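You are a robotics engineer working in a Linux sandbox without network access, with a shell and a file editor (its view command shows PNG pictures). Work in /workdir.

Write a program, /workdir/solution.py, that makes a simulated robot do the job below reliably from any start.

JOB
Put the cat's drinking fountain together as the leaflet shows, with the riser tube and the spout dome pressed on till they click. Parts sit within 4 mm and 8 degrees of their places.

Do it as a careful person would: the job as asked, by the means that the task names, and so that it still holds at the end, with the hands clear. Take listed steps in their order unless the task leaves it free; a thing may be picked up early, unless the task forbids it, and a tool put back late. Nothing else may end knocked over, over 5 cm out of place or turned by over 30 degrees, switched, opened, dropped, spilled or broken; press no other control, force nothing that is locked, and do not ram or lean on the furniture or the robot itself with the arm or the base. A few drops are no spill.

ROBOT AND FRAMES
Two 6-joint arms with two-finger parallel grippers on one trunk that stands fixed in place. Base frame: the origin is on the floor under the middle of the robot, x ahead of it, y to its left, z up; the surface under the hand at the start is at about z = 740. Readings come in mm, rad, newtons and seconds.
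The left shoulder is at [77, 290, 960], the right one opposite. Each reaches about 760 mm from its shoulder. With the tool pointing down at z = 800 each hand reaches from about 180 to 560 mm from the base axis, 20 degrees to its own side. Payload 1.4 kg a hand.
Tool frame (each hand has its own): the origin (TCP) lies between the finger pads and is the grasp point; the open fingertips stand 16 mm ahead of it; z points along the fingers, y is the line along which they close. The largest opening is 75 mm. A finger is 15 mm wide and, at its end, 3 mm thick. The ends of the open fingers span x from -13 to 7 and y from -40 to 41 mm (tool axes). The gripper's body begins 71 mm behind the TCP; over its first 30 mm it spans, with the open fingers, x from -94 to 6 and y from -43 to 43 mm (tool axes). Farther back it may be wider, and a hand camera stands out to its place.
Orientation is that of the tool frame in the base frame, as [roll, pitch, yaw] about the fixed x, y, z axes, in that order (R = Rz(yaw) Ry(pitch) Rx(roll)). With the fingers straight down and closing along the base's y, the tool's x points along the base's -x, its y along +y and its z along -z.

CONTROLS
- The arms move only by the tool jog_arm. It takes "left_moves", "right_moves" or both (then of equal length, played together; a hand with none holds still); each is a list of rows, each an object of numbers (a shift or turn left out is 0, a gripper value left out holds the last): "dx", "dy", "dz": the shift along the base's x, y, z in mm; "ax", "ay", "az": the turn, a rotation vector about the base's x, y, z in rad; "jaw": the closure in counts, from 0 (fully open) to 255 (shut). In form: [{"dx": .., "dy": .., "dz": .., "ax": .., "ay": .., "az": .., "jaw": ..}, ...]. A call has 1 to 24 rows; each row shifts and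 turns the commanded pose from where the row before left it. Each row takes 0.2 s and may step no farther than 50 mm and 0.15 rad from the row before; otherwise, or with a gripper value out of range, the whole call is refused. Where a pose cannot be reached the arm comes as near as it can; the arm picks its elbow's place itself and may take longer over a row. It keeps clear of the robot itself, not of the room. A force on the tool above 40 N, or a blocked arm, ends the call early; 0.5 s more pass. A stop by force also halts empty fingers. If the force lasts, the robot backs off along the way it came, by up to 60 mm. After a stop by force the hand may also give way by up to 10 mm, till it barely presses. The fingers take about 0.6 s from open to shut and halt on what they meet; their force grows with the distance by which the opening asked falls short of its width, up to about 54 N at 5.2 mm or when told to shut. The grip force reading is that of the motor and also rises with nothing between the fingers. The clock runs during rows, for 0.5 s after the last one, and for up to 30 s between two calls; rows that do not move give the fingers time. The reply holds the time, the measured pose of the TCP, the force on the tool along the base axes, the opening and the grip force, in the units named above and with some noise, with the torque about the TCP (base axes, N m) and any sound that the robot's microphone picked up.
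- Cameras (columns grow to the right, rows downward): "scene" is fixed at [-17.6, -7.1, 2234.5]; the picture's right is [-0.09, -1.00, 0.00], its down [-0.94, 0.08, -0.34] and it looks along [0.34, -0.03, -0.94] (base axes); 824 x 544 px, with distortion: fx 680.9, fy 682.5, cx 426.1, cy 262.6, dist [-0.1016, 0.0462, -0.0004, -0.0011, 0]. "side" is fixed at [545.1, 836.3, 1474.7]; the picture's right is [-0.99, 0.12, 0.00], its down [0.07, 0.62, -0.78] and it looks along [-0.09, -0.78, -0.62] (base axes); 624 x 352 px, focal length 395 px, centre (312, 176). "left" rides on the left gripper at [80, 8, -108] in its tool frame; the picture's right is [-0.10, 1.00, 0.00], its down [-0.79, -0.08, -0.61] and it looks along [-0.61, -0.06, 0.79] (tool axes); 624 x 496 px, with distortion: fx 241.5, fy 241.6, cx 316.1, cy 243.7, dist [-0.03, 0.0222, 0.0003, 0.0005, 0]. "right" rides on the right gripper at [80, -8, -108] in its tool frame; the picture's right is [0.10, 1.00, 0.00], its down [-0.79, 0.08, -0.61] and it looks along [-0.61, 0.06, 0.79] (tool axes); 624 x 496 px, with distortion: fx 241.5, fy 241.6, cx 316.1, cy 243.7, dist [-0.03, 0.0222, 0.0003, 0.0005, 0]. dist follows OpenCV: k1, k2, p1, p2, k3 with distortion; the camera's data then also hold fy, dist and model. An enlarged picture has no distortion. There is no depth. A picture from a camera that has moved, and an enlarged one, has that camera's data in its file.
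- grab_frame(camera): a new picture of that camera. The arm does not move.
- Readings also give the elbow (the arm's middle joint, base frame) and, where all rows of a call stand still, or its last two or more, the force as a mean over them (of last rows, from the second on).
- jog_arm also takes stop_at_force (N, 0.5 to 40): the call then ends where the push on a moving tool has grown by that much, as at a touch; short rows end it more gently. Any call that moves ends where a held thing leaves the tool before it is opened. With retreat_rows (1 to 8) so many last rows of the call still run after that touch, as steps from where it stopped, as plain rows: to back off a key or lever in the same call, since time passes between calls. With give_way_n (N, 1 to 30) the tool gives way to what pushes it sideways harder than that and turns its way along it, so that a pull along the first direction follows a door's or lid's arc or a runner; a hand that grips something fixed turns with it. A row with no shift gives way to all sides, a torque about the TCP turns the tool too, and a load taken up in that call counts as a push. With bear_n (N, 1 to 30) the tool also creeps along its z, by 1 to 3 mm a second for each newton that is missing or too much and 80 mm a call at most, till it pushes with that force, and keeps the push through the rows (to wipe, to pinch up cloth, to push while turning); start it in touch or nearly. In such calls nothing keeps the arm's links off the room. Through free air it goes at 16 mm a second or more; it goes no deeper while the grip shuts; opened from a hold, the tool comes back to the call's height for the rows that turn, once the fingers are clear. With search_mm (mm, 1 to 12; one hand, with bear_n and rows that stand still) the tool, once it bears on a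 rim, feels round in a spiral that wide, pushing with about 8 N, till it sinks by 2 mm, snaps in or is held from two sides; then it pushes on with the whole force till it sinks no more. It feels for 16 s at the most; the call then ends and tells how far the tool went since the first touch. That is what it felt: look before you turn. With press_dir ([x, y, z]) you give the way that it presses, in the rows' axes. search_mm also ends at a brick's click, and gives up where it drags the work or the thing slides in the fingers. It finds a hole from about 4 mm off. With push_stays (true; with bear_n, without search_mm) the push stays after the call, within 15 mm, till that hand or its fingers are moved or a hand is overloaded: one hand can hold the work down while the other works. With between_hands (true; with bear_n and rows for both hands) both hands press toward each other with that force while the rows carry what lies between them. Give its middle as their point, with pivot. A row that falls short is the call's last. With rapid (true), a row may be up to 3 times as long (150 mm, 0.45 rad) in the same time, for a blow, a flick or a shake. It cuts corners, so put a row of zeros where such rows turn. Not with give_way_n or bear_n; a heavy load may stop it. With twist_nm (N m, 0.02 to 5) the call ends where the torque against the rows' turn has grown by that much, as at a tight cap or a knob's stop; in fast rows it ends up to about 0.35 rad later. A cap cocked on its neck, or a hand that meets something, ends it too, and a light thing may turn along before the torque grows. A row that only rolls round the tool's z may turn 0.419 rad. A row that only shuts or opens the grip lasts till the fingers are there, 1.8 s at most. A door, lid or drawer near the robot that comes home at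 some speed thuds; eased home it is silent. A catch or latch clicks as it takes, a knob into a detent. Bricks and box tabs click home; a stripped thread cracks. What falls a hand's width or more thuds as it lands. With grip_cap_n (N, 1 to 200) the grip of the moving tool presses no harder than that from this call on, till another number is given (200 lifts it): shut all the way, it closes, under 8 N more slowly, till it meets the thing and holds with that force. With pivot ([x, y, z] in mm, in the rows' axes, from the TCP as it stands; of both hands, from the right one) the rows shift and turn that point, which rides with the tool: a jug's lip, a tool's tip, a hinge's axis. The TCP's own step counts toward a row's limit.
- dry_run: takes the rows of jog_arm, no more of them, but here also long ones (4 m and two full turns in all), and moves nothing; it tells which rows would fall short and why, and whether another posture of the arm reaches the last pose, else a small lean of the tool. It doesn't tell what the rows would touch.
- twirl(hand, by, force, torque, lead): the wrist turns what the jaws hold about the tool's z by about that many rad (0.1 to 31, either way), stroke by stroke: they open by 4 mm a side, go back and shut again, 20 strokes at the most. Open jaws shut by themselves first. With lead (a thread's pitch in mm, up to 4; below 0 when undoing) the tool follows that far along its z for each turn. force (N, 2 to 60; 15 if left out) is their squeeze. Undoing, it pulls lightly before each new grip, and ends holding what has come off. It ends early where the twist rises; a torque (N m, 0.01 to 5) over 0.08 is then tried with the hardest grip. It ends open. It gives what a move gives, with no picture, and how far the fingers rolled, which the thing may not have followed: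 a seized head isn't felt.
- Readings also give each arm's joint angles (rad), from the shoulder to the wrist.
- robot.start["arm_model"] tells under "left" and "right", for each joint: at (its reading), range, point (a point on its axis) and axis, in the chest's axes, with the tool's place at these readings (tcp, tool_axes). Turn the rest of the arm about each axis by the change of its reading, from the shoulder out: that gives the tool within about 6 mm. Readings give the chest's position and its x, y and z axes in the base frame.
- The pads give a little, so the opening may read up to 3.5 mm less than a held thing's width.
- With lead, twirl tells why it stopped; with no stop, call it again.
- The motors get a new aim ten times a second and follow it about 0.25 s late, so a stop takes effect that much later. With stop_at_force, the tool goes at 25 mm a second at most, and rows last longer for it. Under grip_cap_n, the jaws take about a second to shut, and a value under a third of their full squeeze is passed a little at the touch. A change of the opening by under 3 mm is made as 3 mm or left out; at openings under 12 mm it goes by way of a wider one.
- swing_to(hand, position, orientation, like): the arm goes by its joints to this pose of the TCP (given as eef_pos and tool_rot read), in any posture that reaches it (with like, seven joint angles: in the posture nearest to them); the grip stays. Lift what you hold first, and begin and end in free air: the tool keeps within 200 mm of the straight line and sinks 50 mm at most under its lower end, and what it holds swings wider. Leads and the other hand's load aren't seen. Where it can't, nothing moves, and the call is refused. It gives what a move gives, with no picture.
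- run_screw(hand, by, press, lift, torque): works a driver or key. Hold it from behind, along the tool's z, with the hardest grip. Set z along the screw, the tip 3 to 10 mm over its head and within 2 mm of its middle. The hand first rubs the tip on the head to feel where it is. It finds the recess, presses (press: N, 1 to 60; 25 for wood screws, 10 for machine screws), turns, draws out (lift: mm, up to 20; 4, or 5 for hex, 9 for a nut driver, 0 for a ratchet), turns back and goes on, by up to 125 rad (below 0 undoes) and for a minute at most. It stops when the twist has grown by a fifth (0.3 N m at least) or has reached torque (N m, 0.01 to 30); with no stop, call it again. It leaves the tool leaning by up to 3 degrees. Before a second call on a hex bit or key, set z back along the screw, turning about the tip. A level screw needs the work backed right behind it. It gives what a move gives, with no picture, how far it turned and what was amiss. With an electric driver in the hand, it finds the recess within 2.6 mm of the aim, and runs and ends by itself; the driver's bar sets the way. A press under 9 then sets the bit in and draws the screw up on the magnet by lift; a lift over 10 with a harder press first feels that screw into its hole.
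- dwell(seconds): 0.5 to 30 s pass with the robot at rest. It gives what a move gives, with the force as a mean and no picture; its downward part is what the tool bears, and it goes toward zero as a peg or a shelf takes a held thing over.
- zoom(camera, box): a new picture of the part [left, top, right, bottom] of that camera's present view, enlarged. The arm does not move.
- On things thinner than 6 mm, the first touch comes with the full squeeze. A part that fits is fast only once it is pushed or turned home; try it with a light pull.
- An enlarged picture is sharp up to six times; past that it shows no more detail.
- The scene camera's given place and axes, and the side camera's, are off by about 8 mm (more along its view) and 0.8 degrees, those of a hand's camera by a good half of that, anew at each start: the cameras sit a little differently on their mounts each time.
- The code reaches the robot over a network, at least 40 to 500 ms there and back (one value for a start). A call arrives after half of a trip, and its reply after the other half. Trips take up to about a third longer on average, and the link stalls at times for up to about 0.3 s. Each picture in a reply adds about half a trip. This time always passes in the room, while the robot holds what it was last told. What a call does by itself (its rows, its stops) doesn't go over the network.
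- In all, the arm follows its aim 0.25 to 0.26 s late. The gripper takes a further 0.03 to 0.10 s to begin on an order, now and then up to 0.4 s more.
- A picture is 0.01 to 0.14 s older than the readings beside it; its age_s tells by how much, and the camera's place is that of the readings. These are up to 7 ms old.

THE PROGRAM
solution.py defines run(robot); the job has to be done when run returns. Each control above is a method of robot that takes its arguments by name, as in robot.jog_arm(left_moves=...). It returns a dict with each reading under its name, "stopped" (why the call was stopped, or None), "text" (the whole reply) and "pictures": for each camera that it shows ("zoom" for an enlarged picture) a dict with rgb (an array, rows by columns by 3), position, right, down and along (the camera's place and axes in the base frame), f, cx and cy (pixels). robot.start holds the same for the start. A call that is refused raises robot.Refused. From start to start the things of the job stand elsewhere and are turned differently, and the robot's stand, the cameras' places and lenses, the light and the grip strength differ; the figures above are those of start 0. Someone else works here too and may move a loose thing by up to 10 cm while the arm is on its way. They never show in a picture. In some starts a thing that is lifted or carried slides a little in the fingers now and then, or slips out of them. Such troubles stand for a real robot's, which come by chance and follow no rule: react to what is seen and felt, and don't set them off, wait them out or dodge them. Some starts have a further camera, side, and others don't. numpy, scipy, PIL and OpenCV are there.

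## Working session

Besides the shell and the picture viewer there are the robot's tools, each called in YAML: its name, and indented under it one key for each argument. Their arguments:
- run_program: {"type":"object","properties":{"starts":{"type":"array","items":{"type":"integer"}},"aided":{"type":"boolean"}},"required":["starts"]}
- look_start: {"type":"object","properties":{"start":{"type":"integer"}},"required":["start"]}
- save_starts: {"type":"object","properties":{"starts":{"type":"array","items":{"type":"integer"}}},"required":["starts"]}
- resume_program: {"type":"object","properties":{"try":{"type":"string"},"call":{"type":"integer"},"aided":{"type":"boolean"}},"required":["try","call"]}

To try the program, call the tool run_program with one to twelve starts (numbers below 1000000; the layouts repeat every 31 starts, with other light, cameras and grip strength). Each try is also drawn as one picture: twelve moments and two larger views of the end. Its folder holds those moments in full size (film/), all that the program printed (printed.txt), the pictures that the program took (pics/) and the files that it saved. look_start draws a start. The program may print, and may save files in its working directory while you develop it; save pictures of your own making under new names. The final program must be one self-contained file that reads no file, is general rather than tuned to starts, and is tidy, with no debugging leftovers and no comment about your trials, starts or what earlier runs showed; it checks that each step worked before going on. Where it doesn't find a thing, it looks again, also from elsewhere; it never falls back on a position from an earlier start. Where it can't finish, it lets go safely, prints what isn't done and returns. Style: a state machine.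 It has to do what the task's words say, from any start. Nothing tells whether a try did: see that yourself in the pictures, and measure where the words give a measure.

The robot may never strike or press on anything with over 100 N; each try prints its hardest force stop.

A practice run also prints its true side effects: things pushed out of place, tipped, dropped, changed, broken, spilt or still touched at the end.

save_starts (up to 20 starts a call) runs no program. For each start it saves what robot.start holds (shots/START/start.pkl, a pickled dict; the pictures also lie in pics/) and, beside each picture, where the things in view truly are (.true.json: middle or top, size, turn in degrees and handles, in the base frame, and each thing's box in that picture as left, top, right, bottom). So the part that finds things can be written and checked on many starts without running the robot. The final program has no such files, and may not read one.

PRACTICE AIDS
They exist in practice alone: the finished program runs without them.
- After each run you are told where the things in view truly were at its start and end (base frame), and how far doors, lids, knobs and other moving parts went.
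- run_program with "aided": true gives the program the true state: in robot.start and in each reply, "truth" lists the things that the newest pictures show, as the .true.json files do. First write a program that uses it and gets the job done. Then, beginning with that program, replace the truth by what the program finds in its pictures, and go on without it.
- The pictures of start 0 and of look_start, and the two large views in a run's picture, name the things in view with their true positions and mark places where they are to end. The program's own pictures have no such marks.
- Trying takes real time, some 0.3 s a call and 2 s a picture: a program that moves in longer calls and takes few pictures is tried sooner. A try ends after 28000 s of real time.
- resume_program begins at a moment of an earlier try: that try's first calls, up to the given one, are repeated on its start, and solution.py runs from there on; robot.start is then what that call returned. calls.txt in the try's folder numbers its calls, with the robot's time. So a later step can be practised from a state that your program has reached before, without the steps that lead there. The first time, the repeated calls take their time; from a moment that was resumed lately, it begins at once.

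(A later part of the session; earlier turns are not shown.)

View /workdir/start0/pics/000_scene.png

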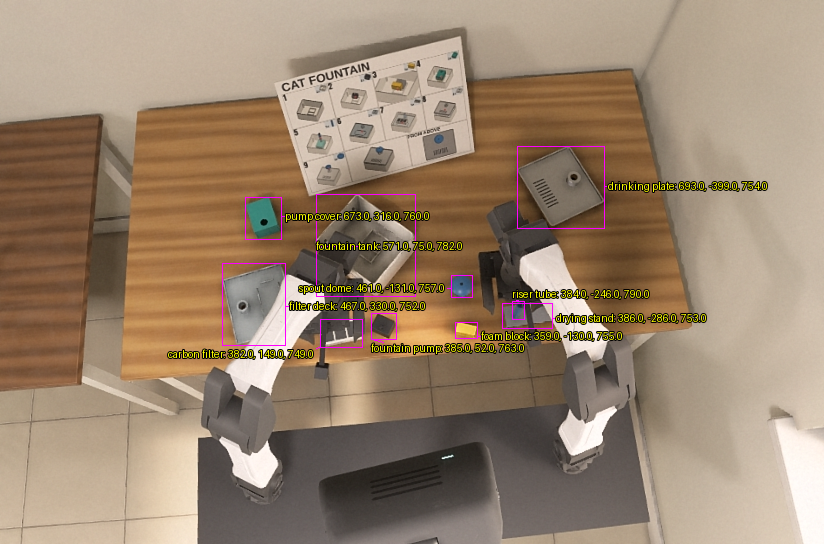

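```bash
cd /workdir; awk '/^== #81 /,/^== #157 /' runs/025_start0/log.txt | grep -v 'see left \(tank\|deck\|filter\|stand\|plate\|dome\|riser\|cover\)' | cut -c1-200 | head -130
```

```text
== #81 t=140 real=302 accept pump true c=[534.0, 119.0, 767.0] yaw=179.0 tilt=0 z=[744.0, 790.0] | est [524.9 124.7 744.6] yaw 179.6 lean 0.5
== #81 t=140 real=302 choose pump true c=[534.0, 119.0, 767.0] yaw=179.0 tilt=0 z=[744.0, 790.0] | est [524.8 125.  744.2] yaw 179.6 lean 0.1
== #81 t=140 real=302 plan foam 
== #81 t=140 real=302 approach foam 
  #83 see left foam m=0.78 sh=1.00 d=[ 0.2  0.1 -0.6 -0.2 -0.4 -0.1] sd=[0.7 0.4 1.0 0.4 0.5 0.3] 0.1s
  #84 move l [ -4.8  -0.8 -26.7  -0.4  -0.5  -0.6] -> [ 0.8 -1.6  2.4 -0.7 -0.4 -0.1] F [ 0.1 -1.1  0. ] calls 1 
== #84 t=149 real=312 take foam true c=[359.0, -130.0, 755.0] yaw=-108.0 tilt=0 z=[740.0, 770.0] | est [ 351.7 -126.4  740. ] yaw 72.7 lean 0.3
  #85 see left foam m=0.64 sh=1.00 d=[ 0.1 -0.1  0.9 -0.1 -0.4 -0.1] sd=[2.2 1.7 1.0 0.6 0.6 0.5] 0.2s
  #86 move l [  0.7  -1.8 -22.2  -0.8  -0.8  -0.3] -> [-0.7 -0.1 -1.4 -0.0  0.2 -0.1] F [-0.4 -0.3  1.2] calls 1 
  #87 see left foam m=0.61 sh=1.00 d=[-0.2 -0.5 -1.2 -0.0 -0.1 -0.0] sd=[1.0 1.0 1.2 0.4 0.5 0.4] 0.1s
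  #88 left {} F [-0.6, 1.5, -0.3] op 24.1 47.9 | 
  #89 move l [ 0.0  0.0 35.0  0.0  0.0  0.0] -> [ 0.0 -0.8  2.8  0.0 -0.0 -0.0] F [-0.9  0.7  0.1] calls 1 
  #90 see left foam m=0.51 sh=0.55 d=[-0.5  0.1  0.7 -0.1  0.5  0.1] sd=[1.5 1.1 1.1 1.5 1.5 1.5] 0.4s
== #90 t=154 real=324 carry foam true c=[358.0, -127.0, 787.0] yaw=-108.0 tilt=0 z=[772.0, 802.0] | est [ 351.8 -123.2  773. ] yaw 72.8 lean 0.3
  #93 see left pump m=0.76 sh=0.80 d=[ 0.2 -0.0 -0.1 -0.2  0.1 -0.1] sd=[0.4 0.4 0.4 0.4 0.5 0.6] 0.1s
  #93 see left foam m=0.72 sh=0.55 d=[-0.3  0.1  0.2 -0.0 -0.1  0.1] sd=[1.1 1.1 1.1 1.5 1.6 1.6] 0.1s
== #93 t=162 real=336 line_up foam 
  #94 move l [ -0.2   7.0 -56.1   0.4   1.4   0.3] -> [ 2.0 -1.2  1.9 -0.3 -0.1  0.1] F [ 0.5 -0.9  0.4] calls 1 
  #95 see left pump m=0.79 sh=0.18 d=[ 0.0 -0.0 -0.0 -0.0 -0.1  0.0] sd=[0.3 0.3 0.3 0.4 0.4 0.4] 0.0s
  #95 see left foam m=0.63 sh=0.55 d=[ 0.1  0.1  0.2 -0.1  0.0 -0.1] sd=[0.5 0.7 0.7 0.9 1.4 1.4] 0.1s
  #96 move l [ 1.7 -0.6 -0.3 -0.1 -0.0  0.1] -> [ 2.1 -0.7  0.0 -0.2 -0.1  0.2] F [-1.3  0.7 -0.6] calls 1 
  #97 see left pump m=0.78 sh=0.18 d=[-0.0 -0.0 -0.0 -0.0 -0.0  0.1] sd=[0.3 0.3 0.3 0.4 0.4 0.4] 0.0s
  #97 see left foam m=0.63 sh=0.55 d=[-0.0  0.0  0.0 -0.0 -0.0 -0.0] sd=[0.4 0.6 0.6 0.8 1.4 1.4] 0.1s
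  #98 trace l  F [ 0.2  0.4 -0.1] calls 1 
  #99 see left pump m=0.84 sh=0.13 d=[ 0.0  0.1 -0.2  0.1  0.0  0.0] sd=[0.3 0.3 0.3 0.4 0.4 0.4] 0.0s
  #99 see left foam m=0.61 sh=0.55 d=[-0.0 -0.1  0.1 -0.0 -0.0  0.0] sd=[0.4 0.5 0.6 0.7 1.3 1.3] 0.0s
  PASS foam 34 True height 23.5 -> 24.5 [-0.0  3.2 24.4 -0.1 -0.2  0.1] ([769.0, 800.0], 1)
== #99 t=169 real=353 fit foam 
  slants [([-0.0, -1.0], 1)]
  #100 move l [  0.1   1.3  -9.2 -15.9   0.2  -0.1] -> [ 0.0  0.6 -0.5  0.3  0.3  0.3] F [ 0.5 -0.1  0.3] calls 1 
  #102 move l [ 0.2  2.1 -0.8  0.3  0.7  0.0] -> [ 0.8 -0.3 -2.1 -0.4  0.2  0.2] F [-2.7  0.4  1.1] calls 1 
  #104 trace l  F [-2.7  0.2 -1. ] calls 2 
  #105 see left pump m=0.79 sh=0.14 d=[-0.0  0.1 -0.1  0.1  0.0  0.0] sd=[0.3 0.3 0.4 0.4 0.4 0.4] 0.0s
  #105 see left foam m=0.72 sh=0.60 d=[ -1.6   7.8  10.3 -14.9   0.9  -1.1] sd=[0.5 0.6 0.6 0.7 1.3 1.4] 0.2s
  PASS foam 8.2 False height -1.6 -> 15.4 [  0.2   7.2  12.2 -15.5   0.7  -0.7] ([747.0, 777.0], 0)
  #106 move l [ -0.4 -12.1   5.3  15.5  -0.7   0.7] -> [-1.2 -5.1 -1.9 -0.8  0.4 -0.4] F [-3.3  2.1  0.4] calls 1 
  #107 move l [ -1.2  -3.2  -1.2 -16.8   0.4  -0.4] -> [-0.4 -7.8  0.7 -1.6  0.0 -0.5] F [ 2.4 -0.3 -1.4] calls 1 
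  #108 see left pump m=0.77 sh=0.14 d=[ 0.0  0.0 -0.1 -0.0  0.0  0.0] sd=[0.3 0.3 0.3 0.4 0.4 0.4] 0.0s
  #108 see left foam m=0.60 sh=0.88 d=[ 1.0  0.6  0.3  0.4 -1.9  0.5] sd=[1.9 3.3 1.9 2.7 3.3 2.8] 0.5s
  #109 move l [ 0.3 -8.9 -1.9 -2.3  1.8 -1.0] -> [ 0.1 -8.7 -1.1 -2.1  0.2 -0.4] F [-2.9  2.4  0.1] calls 1 
  !! TRUTH moved tank [534.0, 147.0, 782.0] 179.0 -> [534.0, 145.0, 786.0] 179.0 #110
  !! TRUTH moved pump [534.0, 119.0, 767.0] 179.0 -> [534.0, 116.0, 770.0] 179.0 #110
  #111 trace l  F [-3.3  4.1  6.3] calls 2 
  #112 see left pump m=0.72 sh=0.13 d=[-0.0  0.0 -0.0 -0.0 -0.0  0.0] sd=[0.3 0.3 0.3 0.4 0.5 0.4] 0.0s
  #112 see left foam m=0.77 sh=0.72 d=[ 0.4 -4.0 -6.2  2.7 -0.2  0.2] sd=[0.8 0.7 1.2 1.0 1.5 1.4] 0.3s
  PASS foam 8.2 False height 14.9 -> 13.3 [-0.0  4.8 12.8  2.1  0.2  1.0] ([749.0, 785.0], 15)
  #113 move l [-0.0 -4.0  5.5 -2.1 -0.2 -1.0] -> [-1.6 -3.9  2.2 -0.7  0.1 -0.2] F [1.3 1.3 0.3] calls 1 
  #114 move l [ -1.6  -0.5   1.5 -16.7   0.1  -0.2] -> [-1.0 -4.8  3.3 -1.2 -0.2 -0.3] F [1.5 1.1 0.5] calls 1 
  #115 see left pump m=0.75 sh=0.14 d=[-0.1  0.0  0.0  0.1 -0.0 -0.0] sd=[0.3 0.3 0.3 0.4 0.4 0.4] 0.0s
  #115 see left foam m=0.79 sh=0.54 d=[-0.1  0.7  0.7 -1.1 -0.1 -0.2] sd=[0.9 1.3 1.4 1.1 1.6 2.2] 0.5s
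  #116 move l [-0.6 -4.9  4.1 -0.7  0.3 -0.3] -> [ 0.4 -4.6  2.7 -0.6  0.1 -0.2] F [ 0.   2.3 -0.7] calls 1 
  #118 trace l  F [-1.3  2.4  3.7] calls 2 
  #119 see left pump m=0.75 sh=0.13 d=[ 0.0 -0.1  0.2 -0.0 -0.0 -0.0] sd=[0.3 0.3 0.3 0.4 0.5 0.4] 0.0s
  #119 see left foam m=0.73 sh=0.85 d=[ 0.1 -0.3 -0.4  0.4  0.0 -0.0] sd=[0.8 0.9 1.2 0.9 1.6 1.5] 0.6s
  PASS foam 8.2 False height 8.9 -> 12.8 [ 1.7  4.8 12.7  0.5 -0.1 -0.0] ([748.0, 784.0], 14)
  #120 move l [-1.7 -4.6  5.5 -0.5  0.1  0.0] -> [-2.2 -0.4 -2.2  0.0  0.4 -0.1] F [ 3.7 -0.8  0.7] calls 1 
  #121 move l [ -2.1   2.8  -2.8 -16.0   0.4  -0.2] -> [-0.5 -1.9  0.7 -0.2  0.3  0.1] F [-0.7  1.6  0.4] calls 1 
  #122 see left pump m=0.68 sh=0.12 d=[ 0.0 -0.1  0.2 -0.1 -0.0  0.0] sd=[0.3 0.3 0.3 0.4 0.4 0.4] 0.0s
  #122 see left foam m=0.69 sh=0.63 d=[-0.1  0.2  0.1 -0.3  0.2  0.0] sd=[0.6 0.9 0.8 0.7 1.0 1.4] 0.0s
  #123 move l [-0.5 -0.7  1.4 -0.1  0.8 -0.1] -> [ 0.2 -0.8  1.6 -0.1  0.4  0.2] F [-0.9  2.4 -1.2] calls 1 
  #125 trace l  F [-2.6  3.2  4.1] calls 2 
  #126 see left pump m=0.80 sh=0.11 d=[ 0.0  0.0 -0.0 -0.0  0.0  0.0] sd=[0.3 0.3 0.3 0.4 0.5 0.4] 0.0s
  #126 see left foam m=0.64 sh=0.85 d=[ 0.1  0.0 -0.0  0.1 -0.0  0.1] sd=[0.6 0.7 0.9 0.7 1.2 1.1] 0.1s
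  PASS foam 8.2 False height 10.9 -> 15.5 [ 3.4  2.3 15.1 -0.4 -0.8  0.3] ([751.0, 785.0], 13)
  #127 move l [-3.1 -2.4  3.1  0.4  0.8 -0.3] -> [-2.8 -1.3 -0.9  0.1  0.6 -0.1] F [3.9 1.2 0. ] calls 1 
  #128 move l [ -2.8   1.9  -1.5 -15.9   0.6  -0.2] -> [-2.2 -1.1 -0.1 -0.3  0.5  0.1] F [ 1.8  0.9 -0.1] calls 1 
  #129 see left pump m=0.89 sh=0.11 d=[-0.1 -0.1  0.2 -0.1 -0.1  0.0] sd=[0.3 0.3 0.3 0.4 0.4 0.4] 0.1s
  #129 see left foam m=0.66 sh=0.64 d=[-0.1  0.1  0.1 -0.3  0.0 -0.1] sd=[0.5 0.7 0.7 0.7 0.9 1.1] 0.0s
  #130 move l [-1.4 -0.6  1.2 -0.2  0.8 -0.1] -> [ 0.2 -0.6 -1.0 -0.2 -0.0  0.3] F [-1.6  2.5 -0.2] calls 1 
  #132 trace l  F [-1.5  3.2  2.7] calls 2 
  #133 see left pump m=0.81 sh=0.11 d=[-0.0  0.0  0.0 -0.0 -0.1 -0.0] sd=[0.3 0.3 0.3 0.4 0.5 0.4] 0.0s
  #133 see left foam m=0.64 sh=0.85 d=[ 0.1 -0.0 -0.0  0.1 -0.1  0.1] sd=[0.5 0.6 0.8 0.7 1.0 1.0] 0.0s
  PASS foam 8.2 False height 10.8 -> 15.6 [ 1.4  2.4 15.4 -0.2 -0.5  0.5] ([751.0, 786.0], 14)
  #134 move l [-1.2 -2.5  2.8  0.2  0.5 -0.5] -> [-0.8 -2.7  1.0  0.2  0.1 -0.3] F [-3.4  2.1  0. ] calls 1 
  #135 move l [ -0.7   0.5   0.5 -15.8   0.1  -0.3] -> [-0.9 -5.2  0.3 -0.6  0.4 -0.4] F [ 2.6  1.9 -0.9] calls 1 
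  #136 see left pump m=0.78 sh=0.13 d=[-0.1  0.0 -0.1  0.1 -0.1 -0.0] sd=[0.3 0.3 0.3 0.4 0.4 0.4] 0.0s
  #136 see left foam m=0.81 sh=0.34 d=[ 0.4 -3.7 -5.7 11.1  0.8  0.2] sd=[0.5 0.7 0.6 0.7 0.8 1.0] 0.6s
  !! TRUTH moved pump [534.0, 117.0, 767.0] 180.0 -> [534.0, 114.0, 770.0] 179.0 #137
  #137 move l [ -1.1   4.3   5.2 -11.9   0.1  -0.7] -> [ 0.6  2.5 -0.6  0.4 -0.1  0.2] F [ 2.1  0.2 -1.2] calls 1 
  !! TRUTH moved pump [534.0, 114.0, 770.0] 179.0 -> [534.0, 117.0, 767.0] 179.0 #138
  #139 trace l  F [-2.3  1.4  2. ] calls 2 
  #140 see left pump m=0.83 sh=0.11 d=[-0.0  0.0 -0.0  0.0 -0.0 -0.0] sd=[0.3 0.3 0.3 0.4 0.4 0.4] 0.0s
  #140 see left foam m=0.78 sh=0.55 d=[-0.1  0.3  0.2 -0.5  0.3  0.2] sd=[2.1 4.0 2.8 2.1 4.4 5.1] 0.4s
  PASS foam 8.2 False height 6.7 -> 9.3 [ 2.2 -5.7  8.7 -2.2 -0.5  0.5] ([753.0, 783.0], 1)
  #141 move l [-1.9  4.6  9.7  2.2  0.5 -0.5] -> [ 2.0  4.8  2.0  0.8 -0.4  0.3] F [-0.4  0.9 -1.4] calls 1 
!! setback does not go in
== #141 t=256 real=514 recover foam true c=[531.0, 145.0, 774.0] yaw=179.0 tilt=2 z=[758.0, 790.0] | est [519.9 153.6 760.4] yaw -0.4 lean 1.0
  #142 move l [  0.0   0.0 114.9   0.0   0.0   0.0] -> [-0.8  6.3 -4.8  1.6  0.5  0.1] F [-2.7  0.9 -1.3] calls 1 
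  #143 see left foam m=0.64 sh=0.55 d=[-0.4 -0.5 -2.1  6.2  0.8 -0.4] sd=[5.1 5.1 5.1 8.0 8.4 8.6] 0.2s
== #143 t=259 real=519 survey foam 
== #143 t=259 real=519 inspect foam 
== #143 t=259 real=519 choose foam true c=[532.0, 138.0, 895.0] yaw=179.0 tilt=1 z=[880.0, 910.0] | est [520.7 145.3 878.6] yaw -1.0 lean 3.7
  KNOW tank true c=[534.0, 146.0, 782.0] yaw=179.0 tilt=0 z=[740.0, 825.0] | est [522.1 153.3 740.1] yaw 179.8 lean 0.1 
  KNOW pump true c=[534.0, 118.0, 767.0] yaw=179.0 tilt=0 z=[744.0, 790.0] | est [522.7 124.9 743.9] yaw 179.7 lean 0.1 
  KNOW foam true c=[532.0, 138.0, 895.0] yaw=179.0 tilt=1 z=[880.0, 910.0] | est [520.7 145.3 878.6] yaw -1.0 lean 3.7 
  KNOW cover true c=[673.0, 316.0, 760.0] yaw=105.0 tilt=0 z=[740.0, 780.0] | est [660.5 323.9 739.8] yaw 106.0 lean 0.2 
  KNOW riser true c=[384.0, -246.0, 790.0] yaw=-86.0 tilt=0 z=[748.0, 833.0] | est [ 377.5 -242.7  748.5] yaw -0.0 lean 0.2 
  KNOW deck true c=[467.0, 330.0, 752.0] yaw=12.0 tilt=0 z=[740.0, 764.0] | est [453.9 336.2 740.1] yaw 12.5 lean 0.1 
  KNOW filter true c=[382.0, 149.0, 749.0] yaw=-83.0 tilt=0 z=[740.0, 758.0] | est [370.6 153.5 739.8] yaw 97.5 lean 0.4 
  KNOW plate true c=[693.0, -399.0, 754.0] yaw=-159.0 tilt=0 z=[740.0, 767.0] | est [ 688.3 -391.8  739.9] yaw -158.4 lean 0.1 
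  KNOW dome true c=[461.0, -131.0, 757.0] yaw=174.0 tilt=0 z=[740.0, 774.0] | est [ 453.2 -126.3  740.3] yaw -0.0 lean 0.0 
  KNOW stand true c=[386.0, -286.0, 753.0] yaw=-86.0 tilt=0 z=[740.0, 766.0] | est [ 380.  -282.5  739.9] yaw 94.3 lean 0.2 
  KNOW leaflet true c=[862.0, 20.0, 873.0] yaw=-79.0 tilt=0 z=[740.0, 1005.0] | est [853.8  29.9 740.1] yaw -78.2 lean 0.1 
== #143 t=259 real=519 plan foam 
== #143 t=259 real=520 carry foam true c=[532.0, 138.0, 895.0] yaw=179.0 tilt=1 z=[880.0, 910.0] | est [520.7 145.3 878.6] yaw -1.0 lean 3.7
== #144 t=266 real=528 set_down foam 
  #145 see left foam m=0.46 sh=0.55 d=[ 0.3 -0.1  0.2  0.3 -0.7 -0.0] sd=[1.1 1.2 1.1 2.5 1.4 2.7] 0.2s
  #146 move l [  7.6  11.1 -28.6   0.1  -0.7  -0.3] -> [ 1.4  1.9 -1.5  0.4 -0.1  0.2] F [-0.6  0.1  0.4] calls 1 
  #147 move l [  1.4   1.9 -10.5   0.4  -0.1   0.2] -> [ 2.1  2.0 -8.0  0.3 -0.3  0.2] F [ 0.1 -0.6  7.2] calls 1 
  #150 move l [ 0.0  0.0 50.0  0.0  0.0  0.0] -> [ 0.4  1.8  1.2  0.1 -0.4  0.3] F [ 0.5 -0.3 -1.2] calls 1 
  #151 see left foam m=0.01 sh=1.00 d=[-0.6 -0.2 -0.0  0.0 -0.0 -0.3] sd=[1.7 1.6 0.5 0.2 0.4 2.8] 0.5s
!! setback not where expected: foam
== #151 t=275 real=546 recover foam 
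  #152 move l [ 0.0  0.0 82.7  0.0  0.0  0.0] -> [ 0.3  1.0  1.6  0.0 -0.1  0.2] F [ 0.2 -0.6 -0.9] calls 1 
== #152 t=279 real=550 survey foam 
  #153 left {} F [-0.5, 1.3, -0.8] op 75.0 0.1 | heard: thud
  #154 see left pump m=0.73 sh=0.87 d=[-0.1  0.3 -0.2 -0.0  0.0  0.0] sd=[0.4 0.3 0.4 0.4 0.4 0.4] 0.1s
  #155 IDENT left foam spot [364.  32. 755.] worth 0.62 [369.  19. 740.] yaw 74 lean 0 2.7s
  VOTE foam [0.52 0.22] sh 1.00
  #155 see left foam m=0.52 sh=1.00 d=[ 0.2 -0.2 -0.4  0.0 -0.1  0.4] sd=[30.1 30.1  0.8  0.3  0.4 10.0] 0.5s
== #155 t=281 real=561 inspect foam 
  #157 see left foam m=0.53 sh=1.00 d=[ 0.5  0.9 -1.2  0.2 -0.1  0.1] sd=[1.1 1.1 1.1 0.3 0.4 0.5] 0.2s
== #157 t=286 real=565 inspect foam 
```

```bash
cd /workdir; cat dev/ov.py; python dev/ov.py 025_start0 91 93 99 101 104 107 
```

```text
import sys,glob
from PIL import Image,ImageDraw
items=[]
for a in sys.argv[1:]:
    if '_' in a and not a.endswith('g'): run=glob.glob('/workdir/runs/%s'%a)[0];continue
    if a.isdigit():
        fs=sorted(glob.glob(run+'/ov/*.jpg'),key=lambda f:abs(int(f.split('/')[-1][:-4])-int(a)));items.append(fs[0])
    else: items.append(glob.glob(run+'/'+a)[0])
cols=min(3,len(items)) if len(items)!=4 else 2;rows=(len(items)+cols-1)//cols
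w,h=(624,496) if cols<3 else (480,382)
W=Image.new('RGB',(cols*w,rows*h))
for k,f in enumerate(items):
    im=Image.open(f);im.thumbnail((w,h));ImageDraw.Draw(im).text((4,4),'/'.join(f.split('/')[3::2]),fill=(255,255,0));W.paste(im,((k%cols)*w,(k//cols)*h))
W.save('/tmp/m.png')
```

View /tmp/m.png

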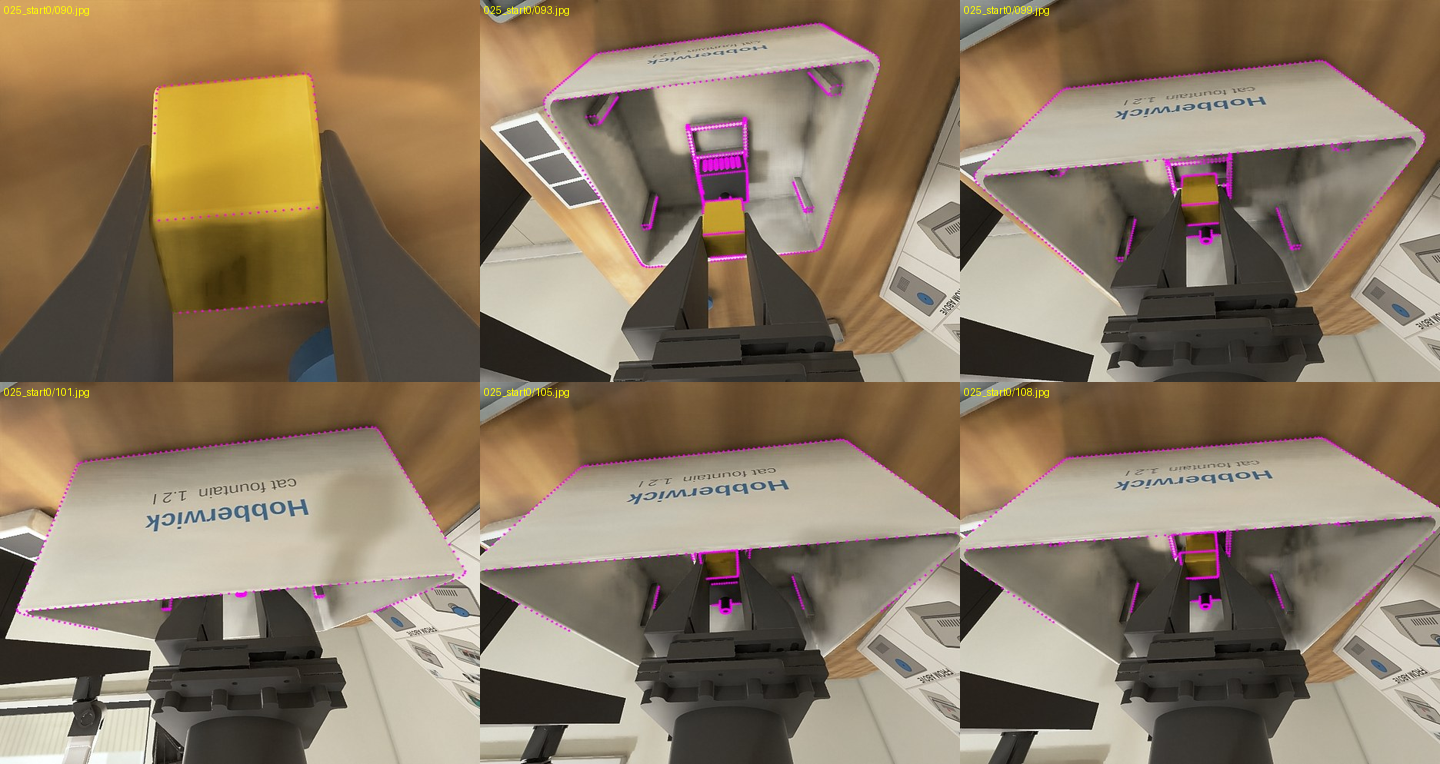

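```bash
cd /workdir; ls runs | tr '\n' ' '; for d in runs/01[6-9]* runs/02[0-35]*; do echo "## $d"; grep -E 'PASS foam|^!! setback.*foam|accept foam' $d/log.txt | cut -c1-150 | head -8; done 2>/dev/null | head -150
```

```text
001_start0 003_start18 004_start18 004_start5 005_start18 006_start6 007_start6 008_start18 009_start15 010_start12 010_start18 011_start18 012_start18 013_start18 014_start18 015_start18 016_start18 017_start18 018_start18 018_start9 019_start18 019_start9 020_start18 020_start49 021_start18 022_start18 022_start6 023_start12 023_start18 023_start6 024_start1 024_start10 024_start11 024_start13 024_start14 024_start19 024_start2 024_start3 024_start4 024_start5 024_start7 024_start8 025_start0 025_start13 025_start15 025_start18 025_start19 025_start4 025_start6 025_start9 ## runs/016_start18
## runs/017_start18
## runs/018_start18
## runs/018_start9
## runs/019_start18
!! setback not where expected: foam
!! setback not where expected: foam
## runs/019_start9
## runs/020_start18
## runs/020_start49
## runs/021_start18
## runs/022_start18
## runs/022_start6
## runs/023_start12
!! setback not where expected: foam
  PASS foam 8.2 False height 31.2 -> 32.7 [-0.3 -5.6 31.7 -3.1  0.4 -0.5] ([775.0, 808.0], 6)
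  PASS foam 8.2 False height 31.7 -> 32.7 [ 2.4 -5.4 31.8 -2.3 -0.3 -0.7] ([775.0, 808.0], 6)
  PASS foam 8.2 False height 8.1 -> 8.9 [ 3.0  0.8  8.6  0.8 -0.8 -0.1] ([753.0, 784.0], 2)
  PASS foam 8.2 False height 5.8 -> 7.7 [ 1.1 -1.1  7.1 -2.0  0.8  0.4] ([751.0, 783.0], 5)
  PASS foam 8.2 False height 6.2 -> 7.7 [ 0.5 -2.3  7.4 -1.3  0.7  0.1] ([751.0, 783.0], 4)
  PASS foam 8.2 True height -1.1 -> 0.3 [-0.1 -0.2  0.1  0.8 -0.5 -0.1] ([744.0, 775.0], 2)
## runs/023_start18
## runs/023_start6
!! setback not where expected: foam
  PASS foam 8.2 False height 8.6 -> 7.3 [ 0.3 -1.8  6.9 -0.8  0.5 -0.4] ([751.0, 783.0], 4)
  PASS foam 8.2 False height 7.4 -> 7.2 [ 0.3 -1.0  7.0 -0.6  0.2 -0.2] ([752.0, 783.0], 3)
  PASS foam 8.2 False height 5.4 -> 7.8 [ 0.8 -3.8  7.3 -1.0 -0.9 -0.4] ([752.0, 784.0], 3)
  PASS foam 8.2 True height 0.1 -> -0.9 [ 0.6  1.5 -1.0 -0.0  0.3  0.0] ([744.0, 775.0], 3)
## runs/025_start0
  PASS foam 34 True height 23.5 -> 24.5 [-0.0  3.2 24.4 -0.1 -0.2  0.1] ([769.0, 800.0], 1)
  PASS foam 8.2 False height -1.6 -> 15.4 [  0.2   7.2  12.2 -15.5   0.7  -0.7] ([747.0, 777.0], 0)
  PASS foam 8.2 False height 14.9 -> 13.3 [-0.0  4.8 12.8  2.1  0.2  1.0] ([749.0, 785.0], 15)
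  PASS foam 8.2 False height 8.9 -> 12.8 [ 1.7  4.8 12.7  0.5 -0.1 -0.0] ([748.0, 784.0], 14)
  PASS foam 8.2 False height 10.9 -> 15.5 [ 3.4  2.3 15.1 -0.4 -0.8  0.3] ([751.0, 785.0], 13)
  PASS foam 8.2 False height 10.8 -> 15.6 [ 1.4  2.4 15.4 -0.2 -0.5  0.5] ([751.0, 786.0], 14)
  PASS foam 8.2 False height 6.7 -> 9.3 [ 2.2 -5.7  8.7 -2.2 -0.5  0.5] ([753.0, 783.0], 1)
!! setback not where expected: foam
## runs/025_start13
  PASS foam 34 True height 23.9 -> 24.0 [ 2.4 -1.9 23.8  0.5 -0.2 -0.4] ([769.0, 801.0], 3)
  PASS foam 8.2 False height 7.0 -> 9.2 [-3.6  0.9  8.4  1.7  0.5  1.1] ([745.0, 780.0], 16)
  PASS foam 8.2 False height 11.5 -> 13.2 [-3.1  2.8 12.7 -0.7  1.0  0.2] ([747.0, 782.0], 18)
  PASS foam 8.2 False height 12.5 -> 11.7 [-3.3 -2.2 11.6  0.1  0.0  0.9] ([752.0, 784.0], 2)
  PASS foam 8.2 False height 10.3 -> 10.4 [ 4.2  1.7  9.9  1.1 -0.5  0.9] ([753.0, 784.0], 2)
  PASS foam 8.2 False height 6.7 -> 10.1 [ 0.1 -1.7  9.8 -0.3  0.7  0.3] ([753.0, 784.0], 2)
  PASS foam 8.2 False height 8.7 -> 10.0 [ 2.7  3.5  9.6  0.9 -0.4  0.7] ([753.0, 784.0], 2)
!! setback not where expected: foam
## runs/025_start15
!! setback not where expected: foam
  PASS foam 34 True height 22.9 -> 23.8 [ 0.6  4.1 23.7 -0.3  0.1  0.1] ([769.0, 800.0], 2)
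  PASS foam 8.2 True height -1.8 -> -0.2 [-1.0 -1.3 -1.1 -1.6  1.3 -0.1] ([744.0, 776.0], 4)
== #186 t=376 real=664 accept foam true c=[457.0, -121.0, 759.0] yaw=-164.0 tilt=0 z=[744.0, 774.0] | est [ 447.9 -120.5  743.8] yaw 14.1 lean 1.2
## runs/025_start18
  PASS foam 34 True height 21.1 -> 21.9 [-2.9  4.2 21.8  0.1  0.3  0.1] ([767.0, 798.0], 1)
  PASS foam 8.2 True height -4.7 -> -0.2 [ 1.0 -1.3 -0.5 -0.9 -0.1 -0.4] ([745.0, 776.0], 3)
== #124 t=238 real=447 accept foam true c=[401.0, 29.0, 759.0] yaw=-150.0 tilt=0 z=[744.0, 774.0] | est [397.4  30.5 742.9] yaw 30.2 lean 2.4
## runs/025_start19
  PASS foam 34 True height 24.3 -> 23.6 [ 4.2 -0.7 23.6 -0.2 -0.1 -0.1] ([767.0, 799.0], 3)
  PASS foam 8.2 False height 7.4 -> 8.1 [-3.1  3.8  7.7  0.7  0.6 -0.3] ([752.0, 783.0], 3)
  PASS foam 8.2 False height 7.3 -> 8.0 [-3.2  6.4  7.4  1.3  0.7 -0.3] ([752.0, 783.0], 4)
  PASS foam 8.2 False height 7.3 -> 8.0 [-3.1  8.9  7.2  1.8  0.5 -0.5] ([751.0, 783.0], 3)
!! setback not where expected: foam
## runs/025_start4
## runs/025_start6
  PASS foam 34 True height 22.7 -> 23.2 [ 1.6  3.1 23.1 -0.2  0.2  0.3] ([768.0, 798.0], 0)
  PASS foam 8.2 True height 0.3 -> 0.1 [-2.6  2.4 -0.3  0.1  1.1 -0.2] ([744.0, 775.0], 1)
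== #118 t=203 real=410 accept foam true c=[431.0, 27.0, 759.0] yaw=135.0 tilt=0 z=[744.0, 774.0] | est [425.8  28.4 742.9] yaw -46.3 lean 2.3
## runs/025_start9
!! setback not where expected: foam
!! setback not where expected: foam
  PASS foam 34 True height 22.7 -> 23.2 [ 1.8 -2.5 23.0  0.2 -0.1  0.4] ([767.0, 798.0], 3)
  PASS foam 8.2 False height 9.0 -> 9.5 [ 6.8 -2.2  9.0  0.7 -1.0  0.1] ([753.0, 784.0], 3)
  PASS foam 8.2 True height 0.2 -> 0.3 [-0.1 -1.0  0.1  0.5  0.4 -0.2] ([744.0, 775.0], 4)
!! setback not where expected: tank, foam
```

```bash
cd /workdir; grep -l "search_mm" -r runs/*/log.txt runs/*/calls.txt runs/*/printed.txt bak dev 2>/dev/null | head; grep -h "search_mm" -r runs/*/log.txt runs/*/printed.txt 2>/dev/null | cut -c1-420 | head -20
```

```text
runs/012_start18/log.txt
runs/020_start18/log.txt
runs/022_start6/log.txt
dev/e1.py
  #40 left {'bear_n': 6, 'press_dir': [0, 0, -1], 'search_mm': 5} F [-3.7, -0.7, 5.2] op 43.7 | left joints allow a turn about the tool's z of: [1.047, -3.142] the left tool went since the first touch: [1.1, 0.0, -0.6]
  #52 left {'bear_n': 6, 'press_dir': [0, 0, -1], 'search_mm': 5} F [-2.1, -2.0, 5.3] op 43.4 | left joints allow a turn about the tool's z of: [0.873, -3.142] the left tool went since the first touch: [1.0, -2.6, -0.3]
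  #64 left {'bear_n': 6, 'press_dir': [0, 0, -1], 'search_mm': 5} F [-0.6, 0.4, 5.1] op 43.4 | left joints allow a turn about the tool's z of: [1.047, -3.142] the left tool went since the first touch: [-1.6, 12.6, 0.1]
  #76 left {'bear_n': 6, 'press_dir': [0, 0, -1], 'search_mm': 5} F [-1.2, 1.7, 5.7] op 43.4 | left joints allow a turn about the tool's z of: [1.047, -3.142] the left tool went since the first touch: [2.7, 7.5, 0.7]
  #88 left {'bear_n': 6, 'press_dir': [0, 0, -1], 'search_mm': 5} F [-1.3, 0.7, 5.1] op 43.4 | left joints allow a turn about the tool's z of: [1.047, -3.142] the left tool went since the first touch: [3.1, 10.4, 0.7]
  #42 left {'bear_n': 4, 'search_mm': 5, 'press_dir': [0, 0, -1]} F [-2.2, 0.6, 1.2] op 57.0 54.0 | the left tool went since the first touch: [6.1, 8.2, -0.7]
  #72 left {'bear_n': 5, 'search_mm': 10, 'press_dir': [0, 0, -1]} F [2.3, 0.7, 6.0] op 43.3 51.7 | the left tool went since the first touch: [0.0, -1.7, -0.7]
  #104 left {'bear_n': 5, 'search_mm': 10, 'press_dir': [0, 0, -1]} F [-0.4, 0.4, 2.1] op 43.3 52.2 | the left tool went since the first touch: [0.9, 6.0, -7.1] stopped in row 2 (left hand): it sank and bears again, or is held from two sides; the commanded pose is now the measured one
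  #137 left {'bear_n': 5, 'search_mm': 10, 'press_dir': [0, 0, -1]} F [-1.0, -0.2, 2.4] op 43.3 52.1 | the left tool went since the first touch: [-3.1, 0.7, -1.8]
  #162 left {'bear_n': 5, 'search_mm': 10, 'press_dir': [0, 0, -1]} F [-2.3, 1.0, 3.8] op 43.3 51.6 | the left tool went since the first touch: [-1.1, 4.4, 0.7]
  #203 left {'bear_n': 5, 'search_mm': 10, 'press_dir': [0, 0, -1]} F [-1.0, -0.7, 3.4] op 43.3 51.6 | the left tool went since the first touch: [-1.1, 2.3, 0.3]
  #248 left {'bear_n': 5, 'search_mm': 10, 'press_dir': [0, 0, -1]} F [-0.9, 0.4, 0.0] op 43.3 51.9 | the left tool went since the first touch: [0.4, 3.3, -8.0] stopped in row 2 (left hand): it sank and bears again, or is held from two sides; the commanded pose is now the measured one
  #285 left {'bear_n': 5, 'search_mm': 10, 'press_dir': [0, 0, -1]} F [0.2, 0.0, 0.4] op 43.3 51.7 | the left tool went since the first touch: [-1.9, 5.7, -7.6] stopped in row 2 (left hand): it sank and bears again, or is held from two sides; the commanded pose is now the measured one
```

```bash
cd /workdir; awk '/^== #180 /,/^== #211 /' runs/025_start0/log.txt | head -5; grep -n '' runs/025_start0/log.txt | sed -n '/== #27[0-9].* fit foam/,/recover/p' | grep -v 'see left \(deck\|filter\|stand\|plate\|dome\|riser\|cover\|pump\)' | cut -c1-190 | head -50; grep -E '^#2(7[5-9]|8[0-9]) ' runs/025_start0/joints.txt | cut -c1-220
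```

```text
#276 l follow 2 lead [ 21 -21 -28  62  27  21] moved [ 16  -3 -25  56  20  17] lag [  4 -18  -3   6   7   3] sag [ 1 -4 -3 -1  2 -1] F [-0.4  0.3  0.3] op 23.8
#278 l follow 32 lead [-103  114 -226  280 -266  -16] moved [ -95   81 -213  273 -259  -15] lag [ -9  33 -12   8  -7  -1] sag [ 1 -4 -1 -2  1 -2] F [-0.9  1.9  2.9] op 23.8
#280 l follow 2 lead [-14 -33 -30  59   1  15] moved [-10 -15 -10  34   1   7] lag [ -5 -18 -20  25  -0   8] sag [ 1 -4 -1 -2  1 -2] F [-0.7  0.2 -0.2] op 23.8
#281 l follow 11 lead [ 103  -80  237 -326  262   -1] moved [  97  -67  239 -328  254    1] lag [  6 -13  -2   2   8  -2] sag [ 1 -4 -1 -2  1 -2] F [ 1.4  0.2 -0.3] op 23.8
#283 l follow 2 lead [ 17   2 -21  35  16  23] moved [ 11   3 -10  19   7  12] lag [  5  -1 -10  17   9  12] sag [ 1 -3 -5  3 -0 -2] F [-1.5 -0.1  0.3] op 23.8
#285 l follow 32 lead [-102  116 -232  289 -265   -8] moved [ -94   81 -220  288 -262  -11] lag [ -9  35 -12   1  -3   3] sag [ 1 -3 -5  7 -0 -2] F [-1.1  2.3  2.8] op 23.8
#287 l follow 2 lead [-15 -35 -25  50  14  18] moved [ -9 -21  -4  33   4   7] lag [ -6 -14 -20  17  10  11] sag [ 1 -3 -5  7 -0 -2] F [ 0.6  0.  -1. ] op 23.8
#288 l follow 11 lead [ 102  -75  234 -332  262   18] moved [  98  -64  231 -324  254   11] lag [  4 -12   3  -8   8   6] sag [ 1 -3 -5  7 -0 -2] F [ 0.8 -1.  -0.5] op 23.8
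```

```bash
cd /workdir; grep -n 'fit foam' runs/025_start0/log.txt; awk '/^== #26[0-9].* fit foam/,/^== #308/' runs/025_start0/log.txt | grep -v 'see left \(deck\|filter\|stand\|plate\|dome\|riser\|cover\|pump\)' | cut -c1-190 | head -44; python dev/ov.py 025_start0 275 279 282 286
```

```text
161:== #99 t=169 real=353 fit foam 
329:== #178 t=321 real=623 fit foam 
562:== #266 t=484 real=887 fit foam 
898:== #393 t=709 real=1249 fit foam 
== #266 t=484 real=887 fit foam 
  slants [([-0.0, -1.0], 1)]
  #267 left {} F [0.4, -0.5, 1.7] op 23.8 54.1 | stops so far: 1
  #267 move l [ -0.5   2.0  -9.5 -16.0  -0.2  -0.1] -> [ 1.0  0.7  1.8 -0.3 -0.5  0.1] F [ 0.4 -0.5  1.7] calls 1 
  #268 see left tank m=0.78 sh=0.63 d=[ 1.1  1.7  4.2 -0.2  0.4 -0.0] sd=[3.2 3.6 2.9 0.8 0.9 0.9] 0.3s
  #269 left {} F [-1.0, -0.3, 0.7] op 23.8 54.2 | stops so far: 1
  #269 move l [ 2.8  2.8  2.5 -0.3 -0.1  0.0] -> [ 1.3 -0.2  0.7 -0.3 -0.4 -0.1] F [-1.  -0.3  0.7] calls 1 
  #270 left {} F [-1.4, 0.9, 1.0] op 23.8 54.3 | stops so far: 1
  #271 left {} F [-1.9, 1.1, 2.2] op 23.8 54.0 | stops so far: 1
  #271 trace l  F [-1.9  1.1  2.2] calls 2 
  #272 see left tank m=0.85 sh=0.47 d=[-1.8 -2.3 -4.4  0.0 -0.3 -0.0] sd=[3.3 3.5 2.9 0.9 0.9 0.9] 0.1s
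  #272 see left foam m=0.66 sh=0.34 d=[ 1.3 -1.0 -2.7 12.7  1.1  1.1] sd=[0.5 0.5 0.7 1.6 1.3 1.3] 0.4s
  PASS foam 8.2 False height 2.7 -> 7.1 [ 5.6  3.3  4.5 13.1  0.6  1.6] ([749.0, 784.0], 14)
  #273 left {} F [0.8, -0.8, -0.5] op 23.8 54.2 | stops so far: 1
  #273 move l [ -5.5   4.1  10.6 -13.1  -0.6  -1.6] -> [-0.2  0.9  1.7  0.1 -0.0  0.0] F [ 0.8 -0.8 -0.5] calls 1 
  #274 left {} F [0.9, -0.5, -1.6] op 23.8 54.7 | stops so far: 1
  #274 move l [ -0.2   5.6  -4.1 -15.9  -0.0   0.0] -> [-0.0  1.4  2.4 -0.0  0.5  0.4] F [ 0.9 -0.5 -1.6] calls 1 
  #275 see left tank m=0.70 sh=0.77 d=[ 0.1  3.3  6.2  0.0  0.7 -0.3] sd=[4.8 5.4 4.5 1.3 1.3 1.3] 0.2s
  #276 left {} F [-0.4, 0.3, 0.3] op 23.8 54.4 | stops so far: 1
  #276 move l [1.1 5.3 5.1 0.1 1.2 0.0] -> [-0.3  0.7  0.1  0.1 -0.0  0.2] F [-0.4  0.3  0.3] calls 1 
  !! TRUTH moved pump [432.0, -38.0, 767.0] -180.0 -> [432.0, -37.0, 767.0] 180.0 #277
  #277 left {} F [-1.4, 1.1, 1.0] op 23.8 53.8 | stops so far: 1
  #278 left {} F [-0.9, 1.9, 2.9] op 23.8 53.6 | stops so far: 1
  #278 trace l  F [-0.9  1.9  2.9] calls 2 
  #279 see left tank m=0.79 sh=0.58 d=[-1.1 -2.5 -4.1 -0.1 -0.3 -0.2] sd=[3.0 3.4 2.7 0.8 0.8 0.9] 0.2s
  PASS foam 8.2 False height 2.4 -> 6.9 [ 3.8  3.1  6.7 -0.3 -0.3  1.0] ([753.0, 784.0], 1)
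  #280 left {} F [-0.7, 0.2, -0.2] op 23.8 54.6 | stops so far: 1
  #280 move l [-3.3 -3.2 11.6  0.3  0.3 -1.0] -> [ 0.8 -0.6  4.0  0.0  0.0 -0.0] F [-0.7  0.2 -0.2] calls 1 
  #281 left {} F [1.4, 0.2, -0.3] op 23.8 54.0 | stops so far: 1
  #281 move l [  0.9   4.0  -1.9 -16.0   0.1  -0.0] -> [ 1.6  0.4  0.7  0.2 -0.1 -0.0] F [ 1.4  0.2 -0.3] calls 1 
  #282 see left tank m=0.71 sh=0.93 d=[ 1.0  3.2  3.9 -0.0  0.3  0.0] sd=[3.0 3.6 2.8 0.8 0.8 0.9] 0.2s
  #283 left {} F [-1.5, -0.1, 0.3] op 23.8 53.9 | stops so far: 1
  #283 move l [ 2.7  4.2  1.2  0.2  0.3 -0.1] -> [ 0.3  0.8  0.5  0.2 -0.0 -0.1] F [-1.5 -0.1  0.3] calls 1 
  #284 left {} F [-1.2, 1.3, 0.3] op 23.8 53.8 | stops so far: 1
  #285 left {} F [-1.1, 2.3, 2.8] op 23.8 54.0 | stops so far: 1
  #285 trace l  F [-1.1  2.3  2.8] calls 2 
  #286 see left tank m=0.79 sh=0.58 d=[-1.5 -2.1 -3.9 -0.0 -0.3 -0.3] sd=[2.9 3.3 2.6 0.8 0.8 0.8] 0.1s
  PASS foam 8.2 False height 2.5 -> 6.6 [ 3.4  4.1  6.6 -0.0 -0.0  1.2] ([753.0, 784.0], 1)
  #287 left {} F [0.6, 0.0, -1.0] op 23.8 54.2 | stops so far: 1
  #287 move l [-3.0 -4.1 11.6  0.0  0.0 -1.2] -> [ 2.1 -1.8  2.7 -0.1 -0.3 -0.3] F [ 0.6  0.  -1. ] calls 1 
  #288 left {} F [0.8, -1.0, -0.5] op 23.8 53.6 | stops so far: 1
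  #288 move l [  2.1   2.8  -3.1 -16.1  -0.3  -0.2] -> [ 0.8 -0.5 -0.4  0.1 -0.0  0.1] F [ 0.8 -1.  -0.5] calls 1 
  #289 see left tank m=0.72 sh=0.95 d=[ 1.0  3.3  4.1 -0.0  0.3  0.0] sd=[2.9 3.6 2.7 0.8 0.8 0.9] 0.2s
  #290 left {} F [-0.5, -0.4, 1.4] op 23.8 54.3 | stops so far: 1
```

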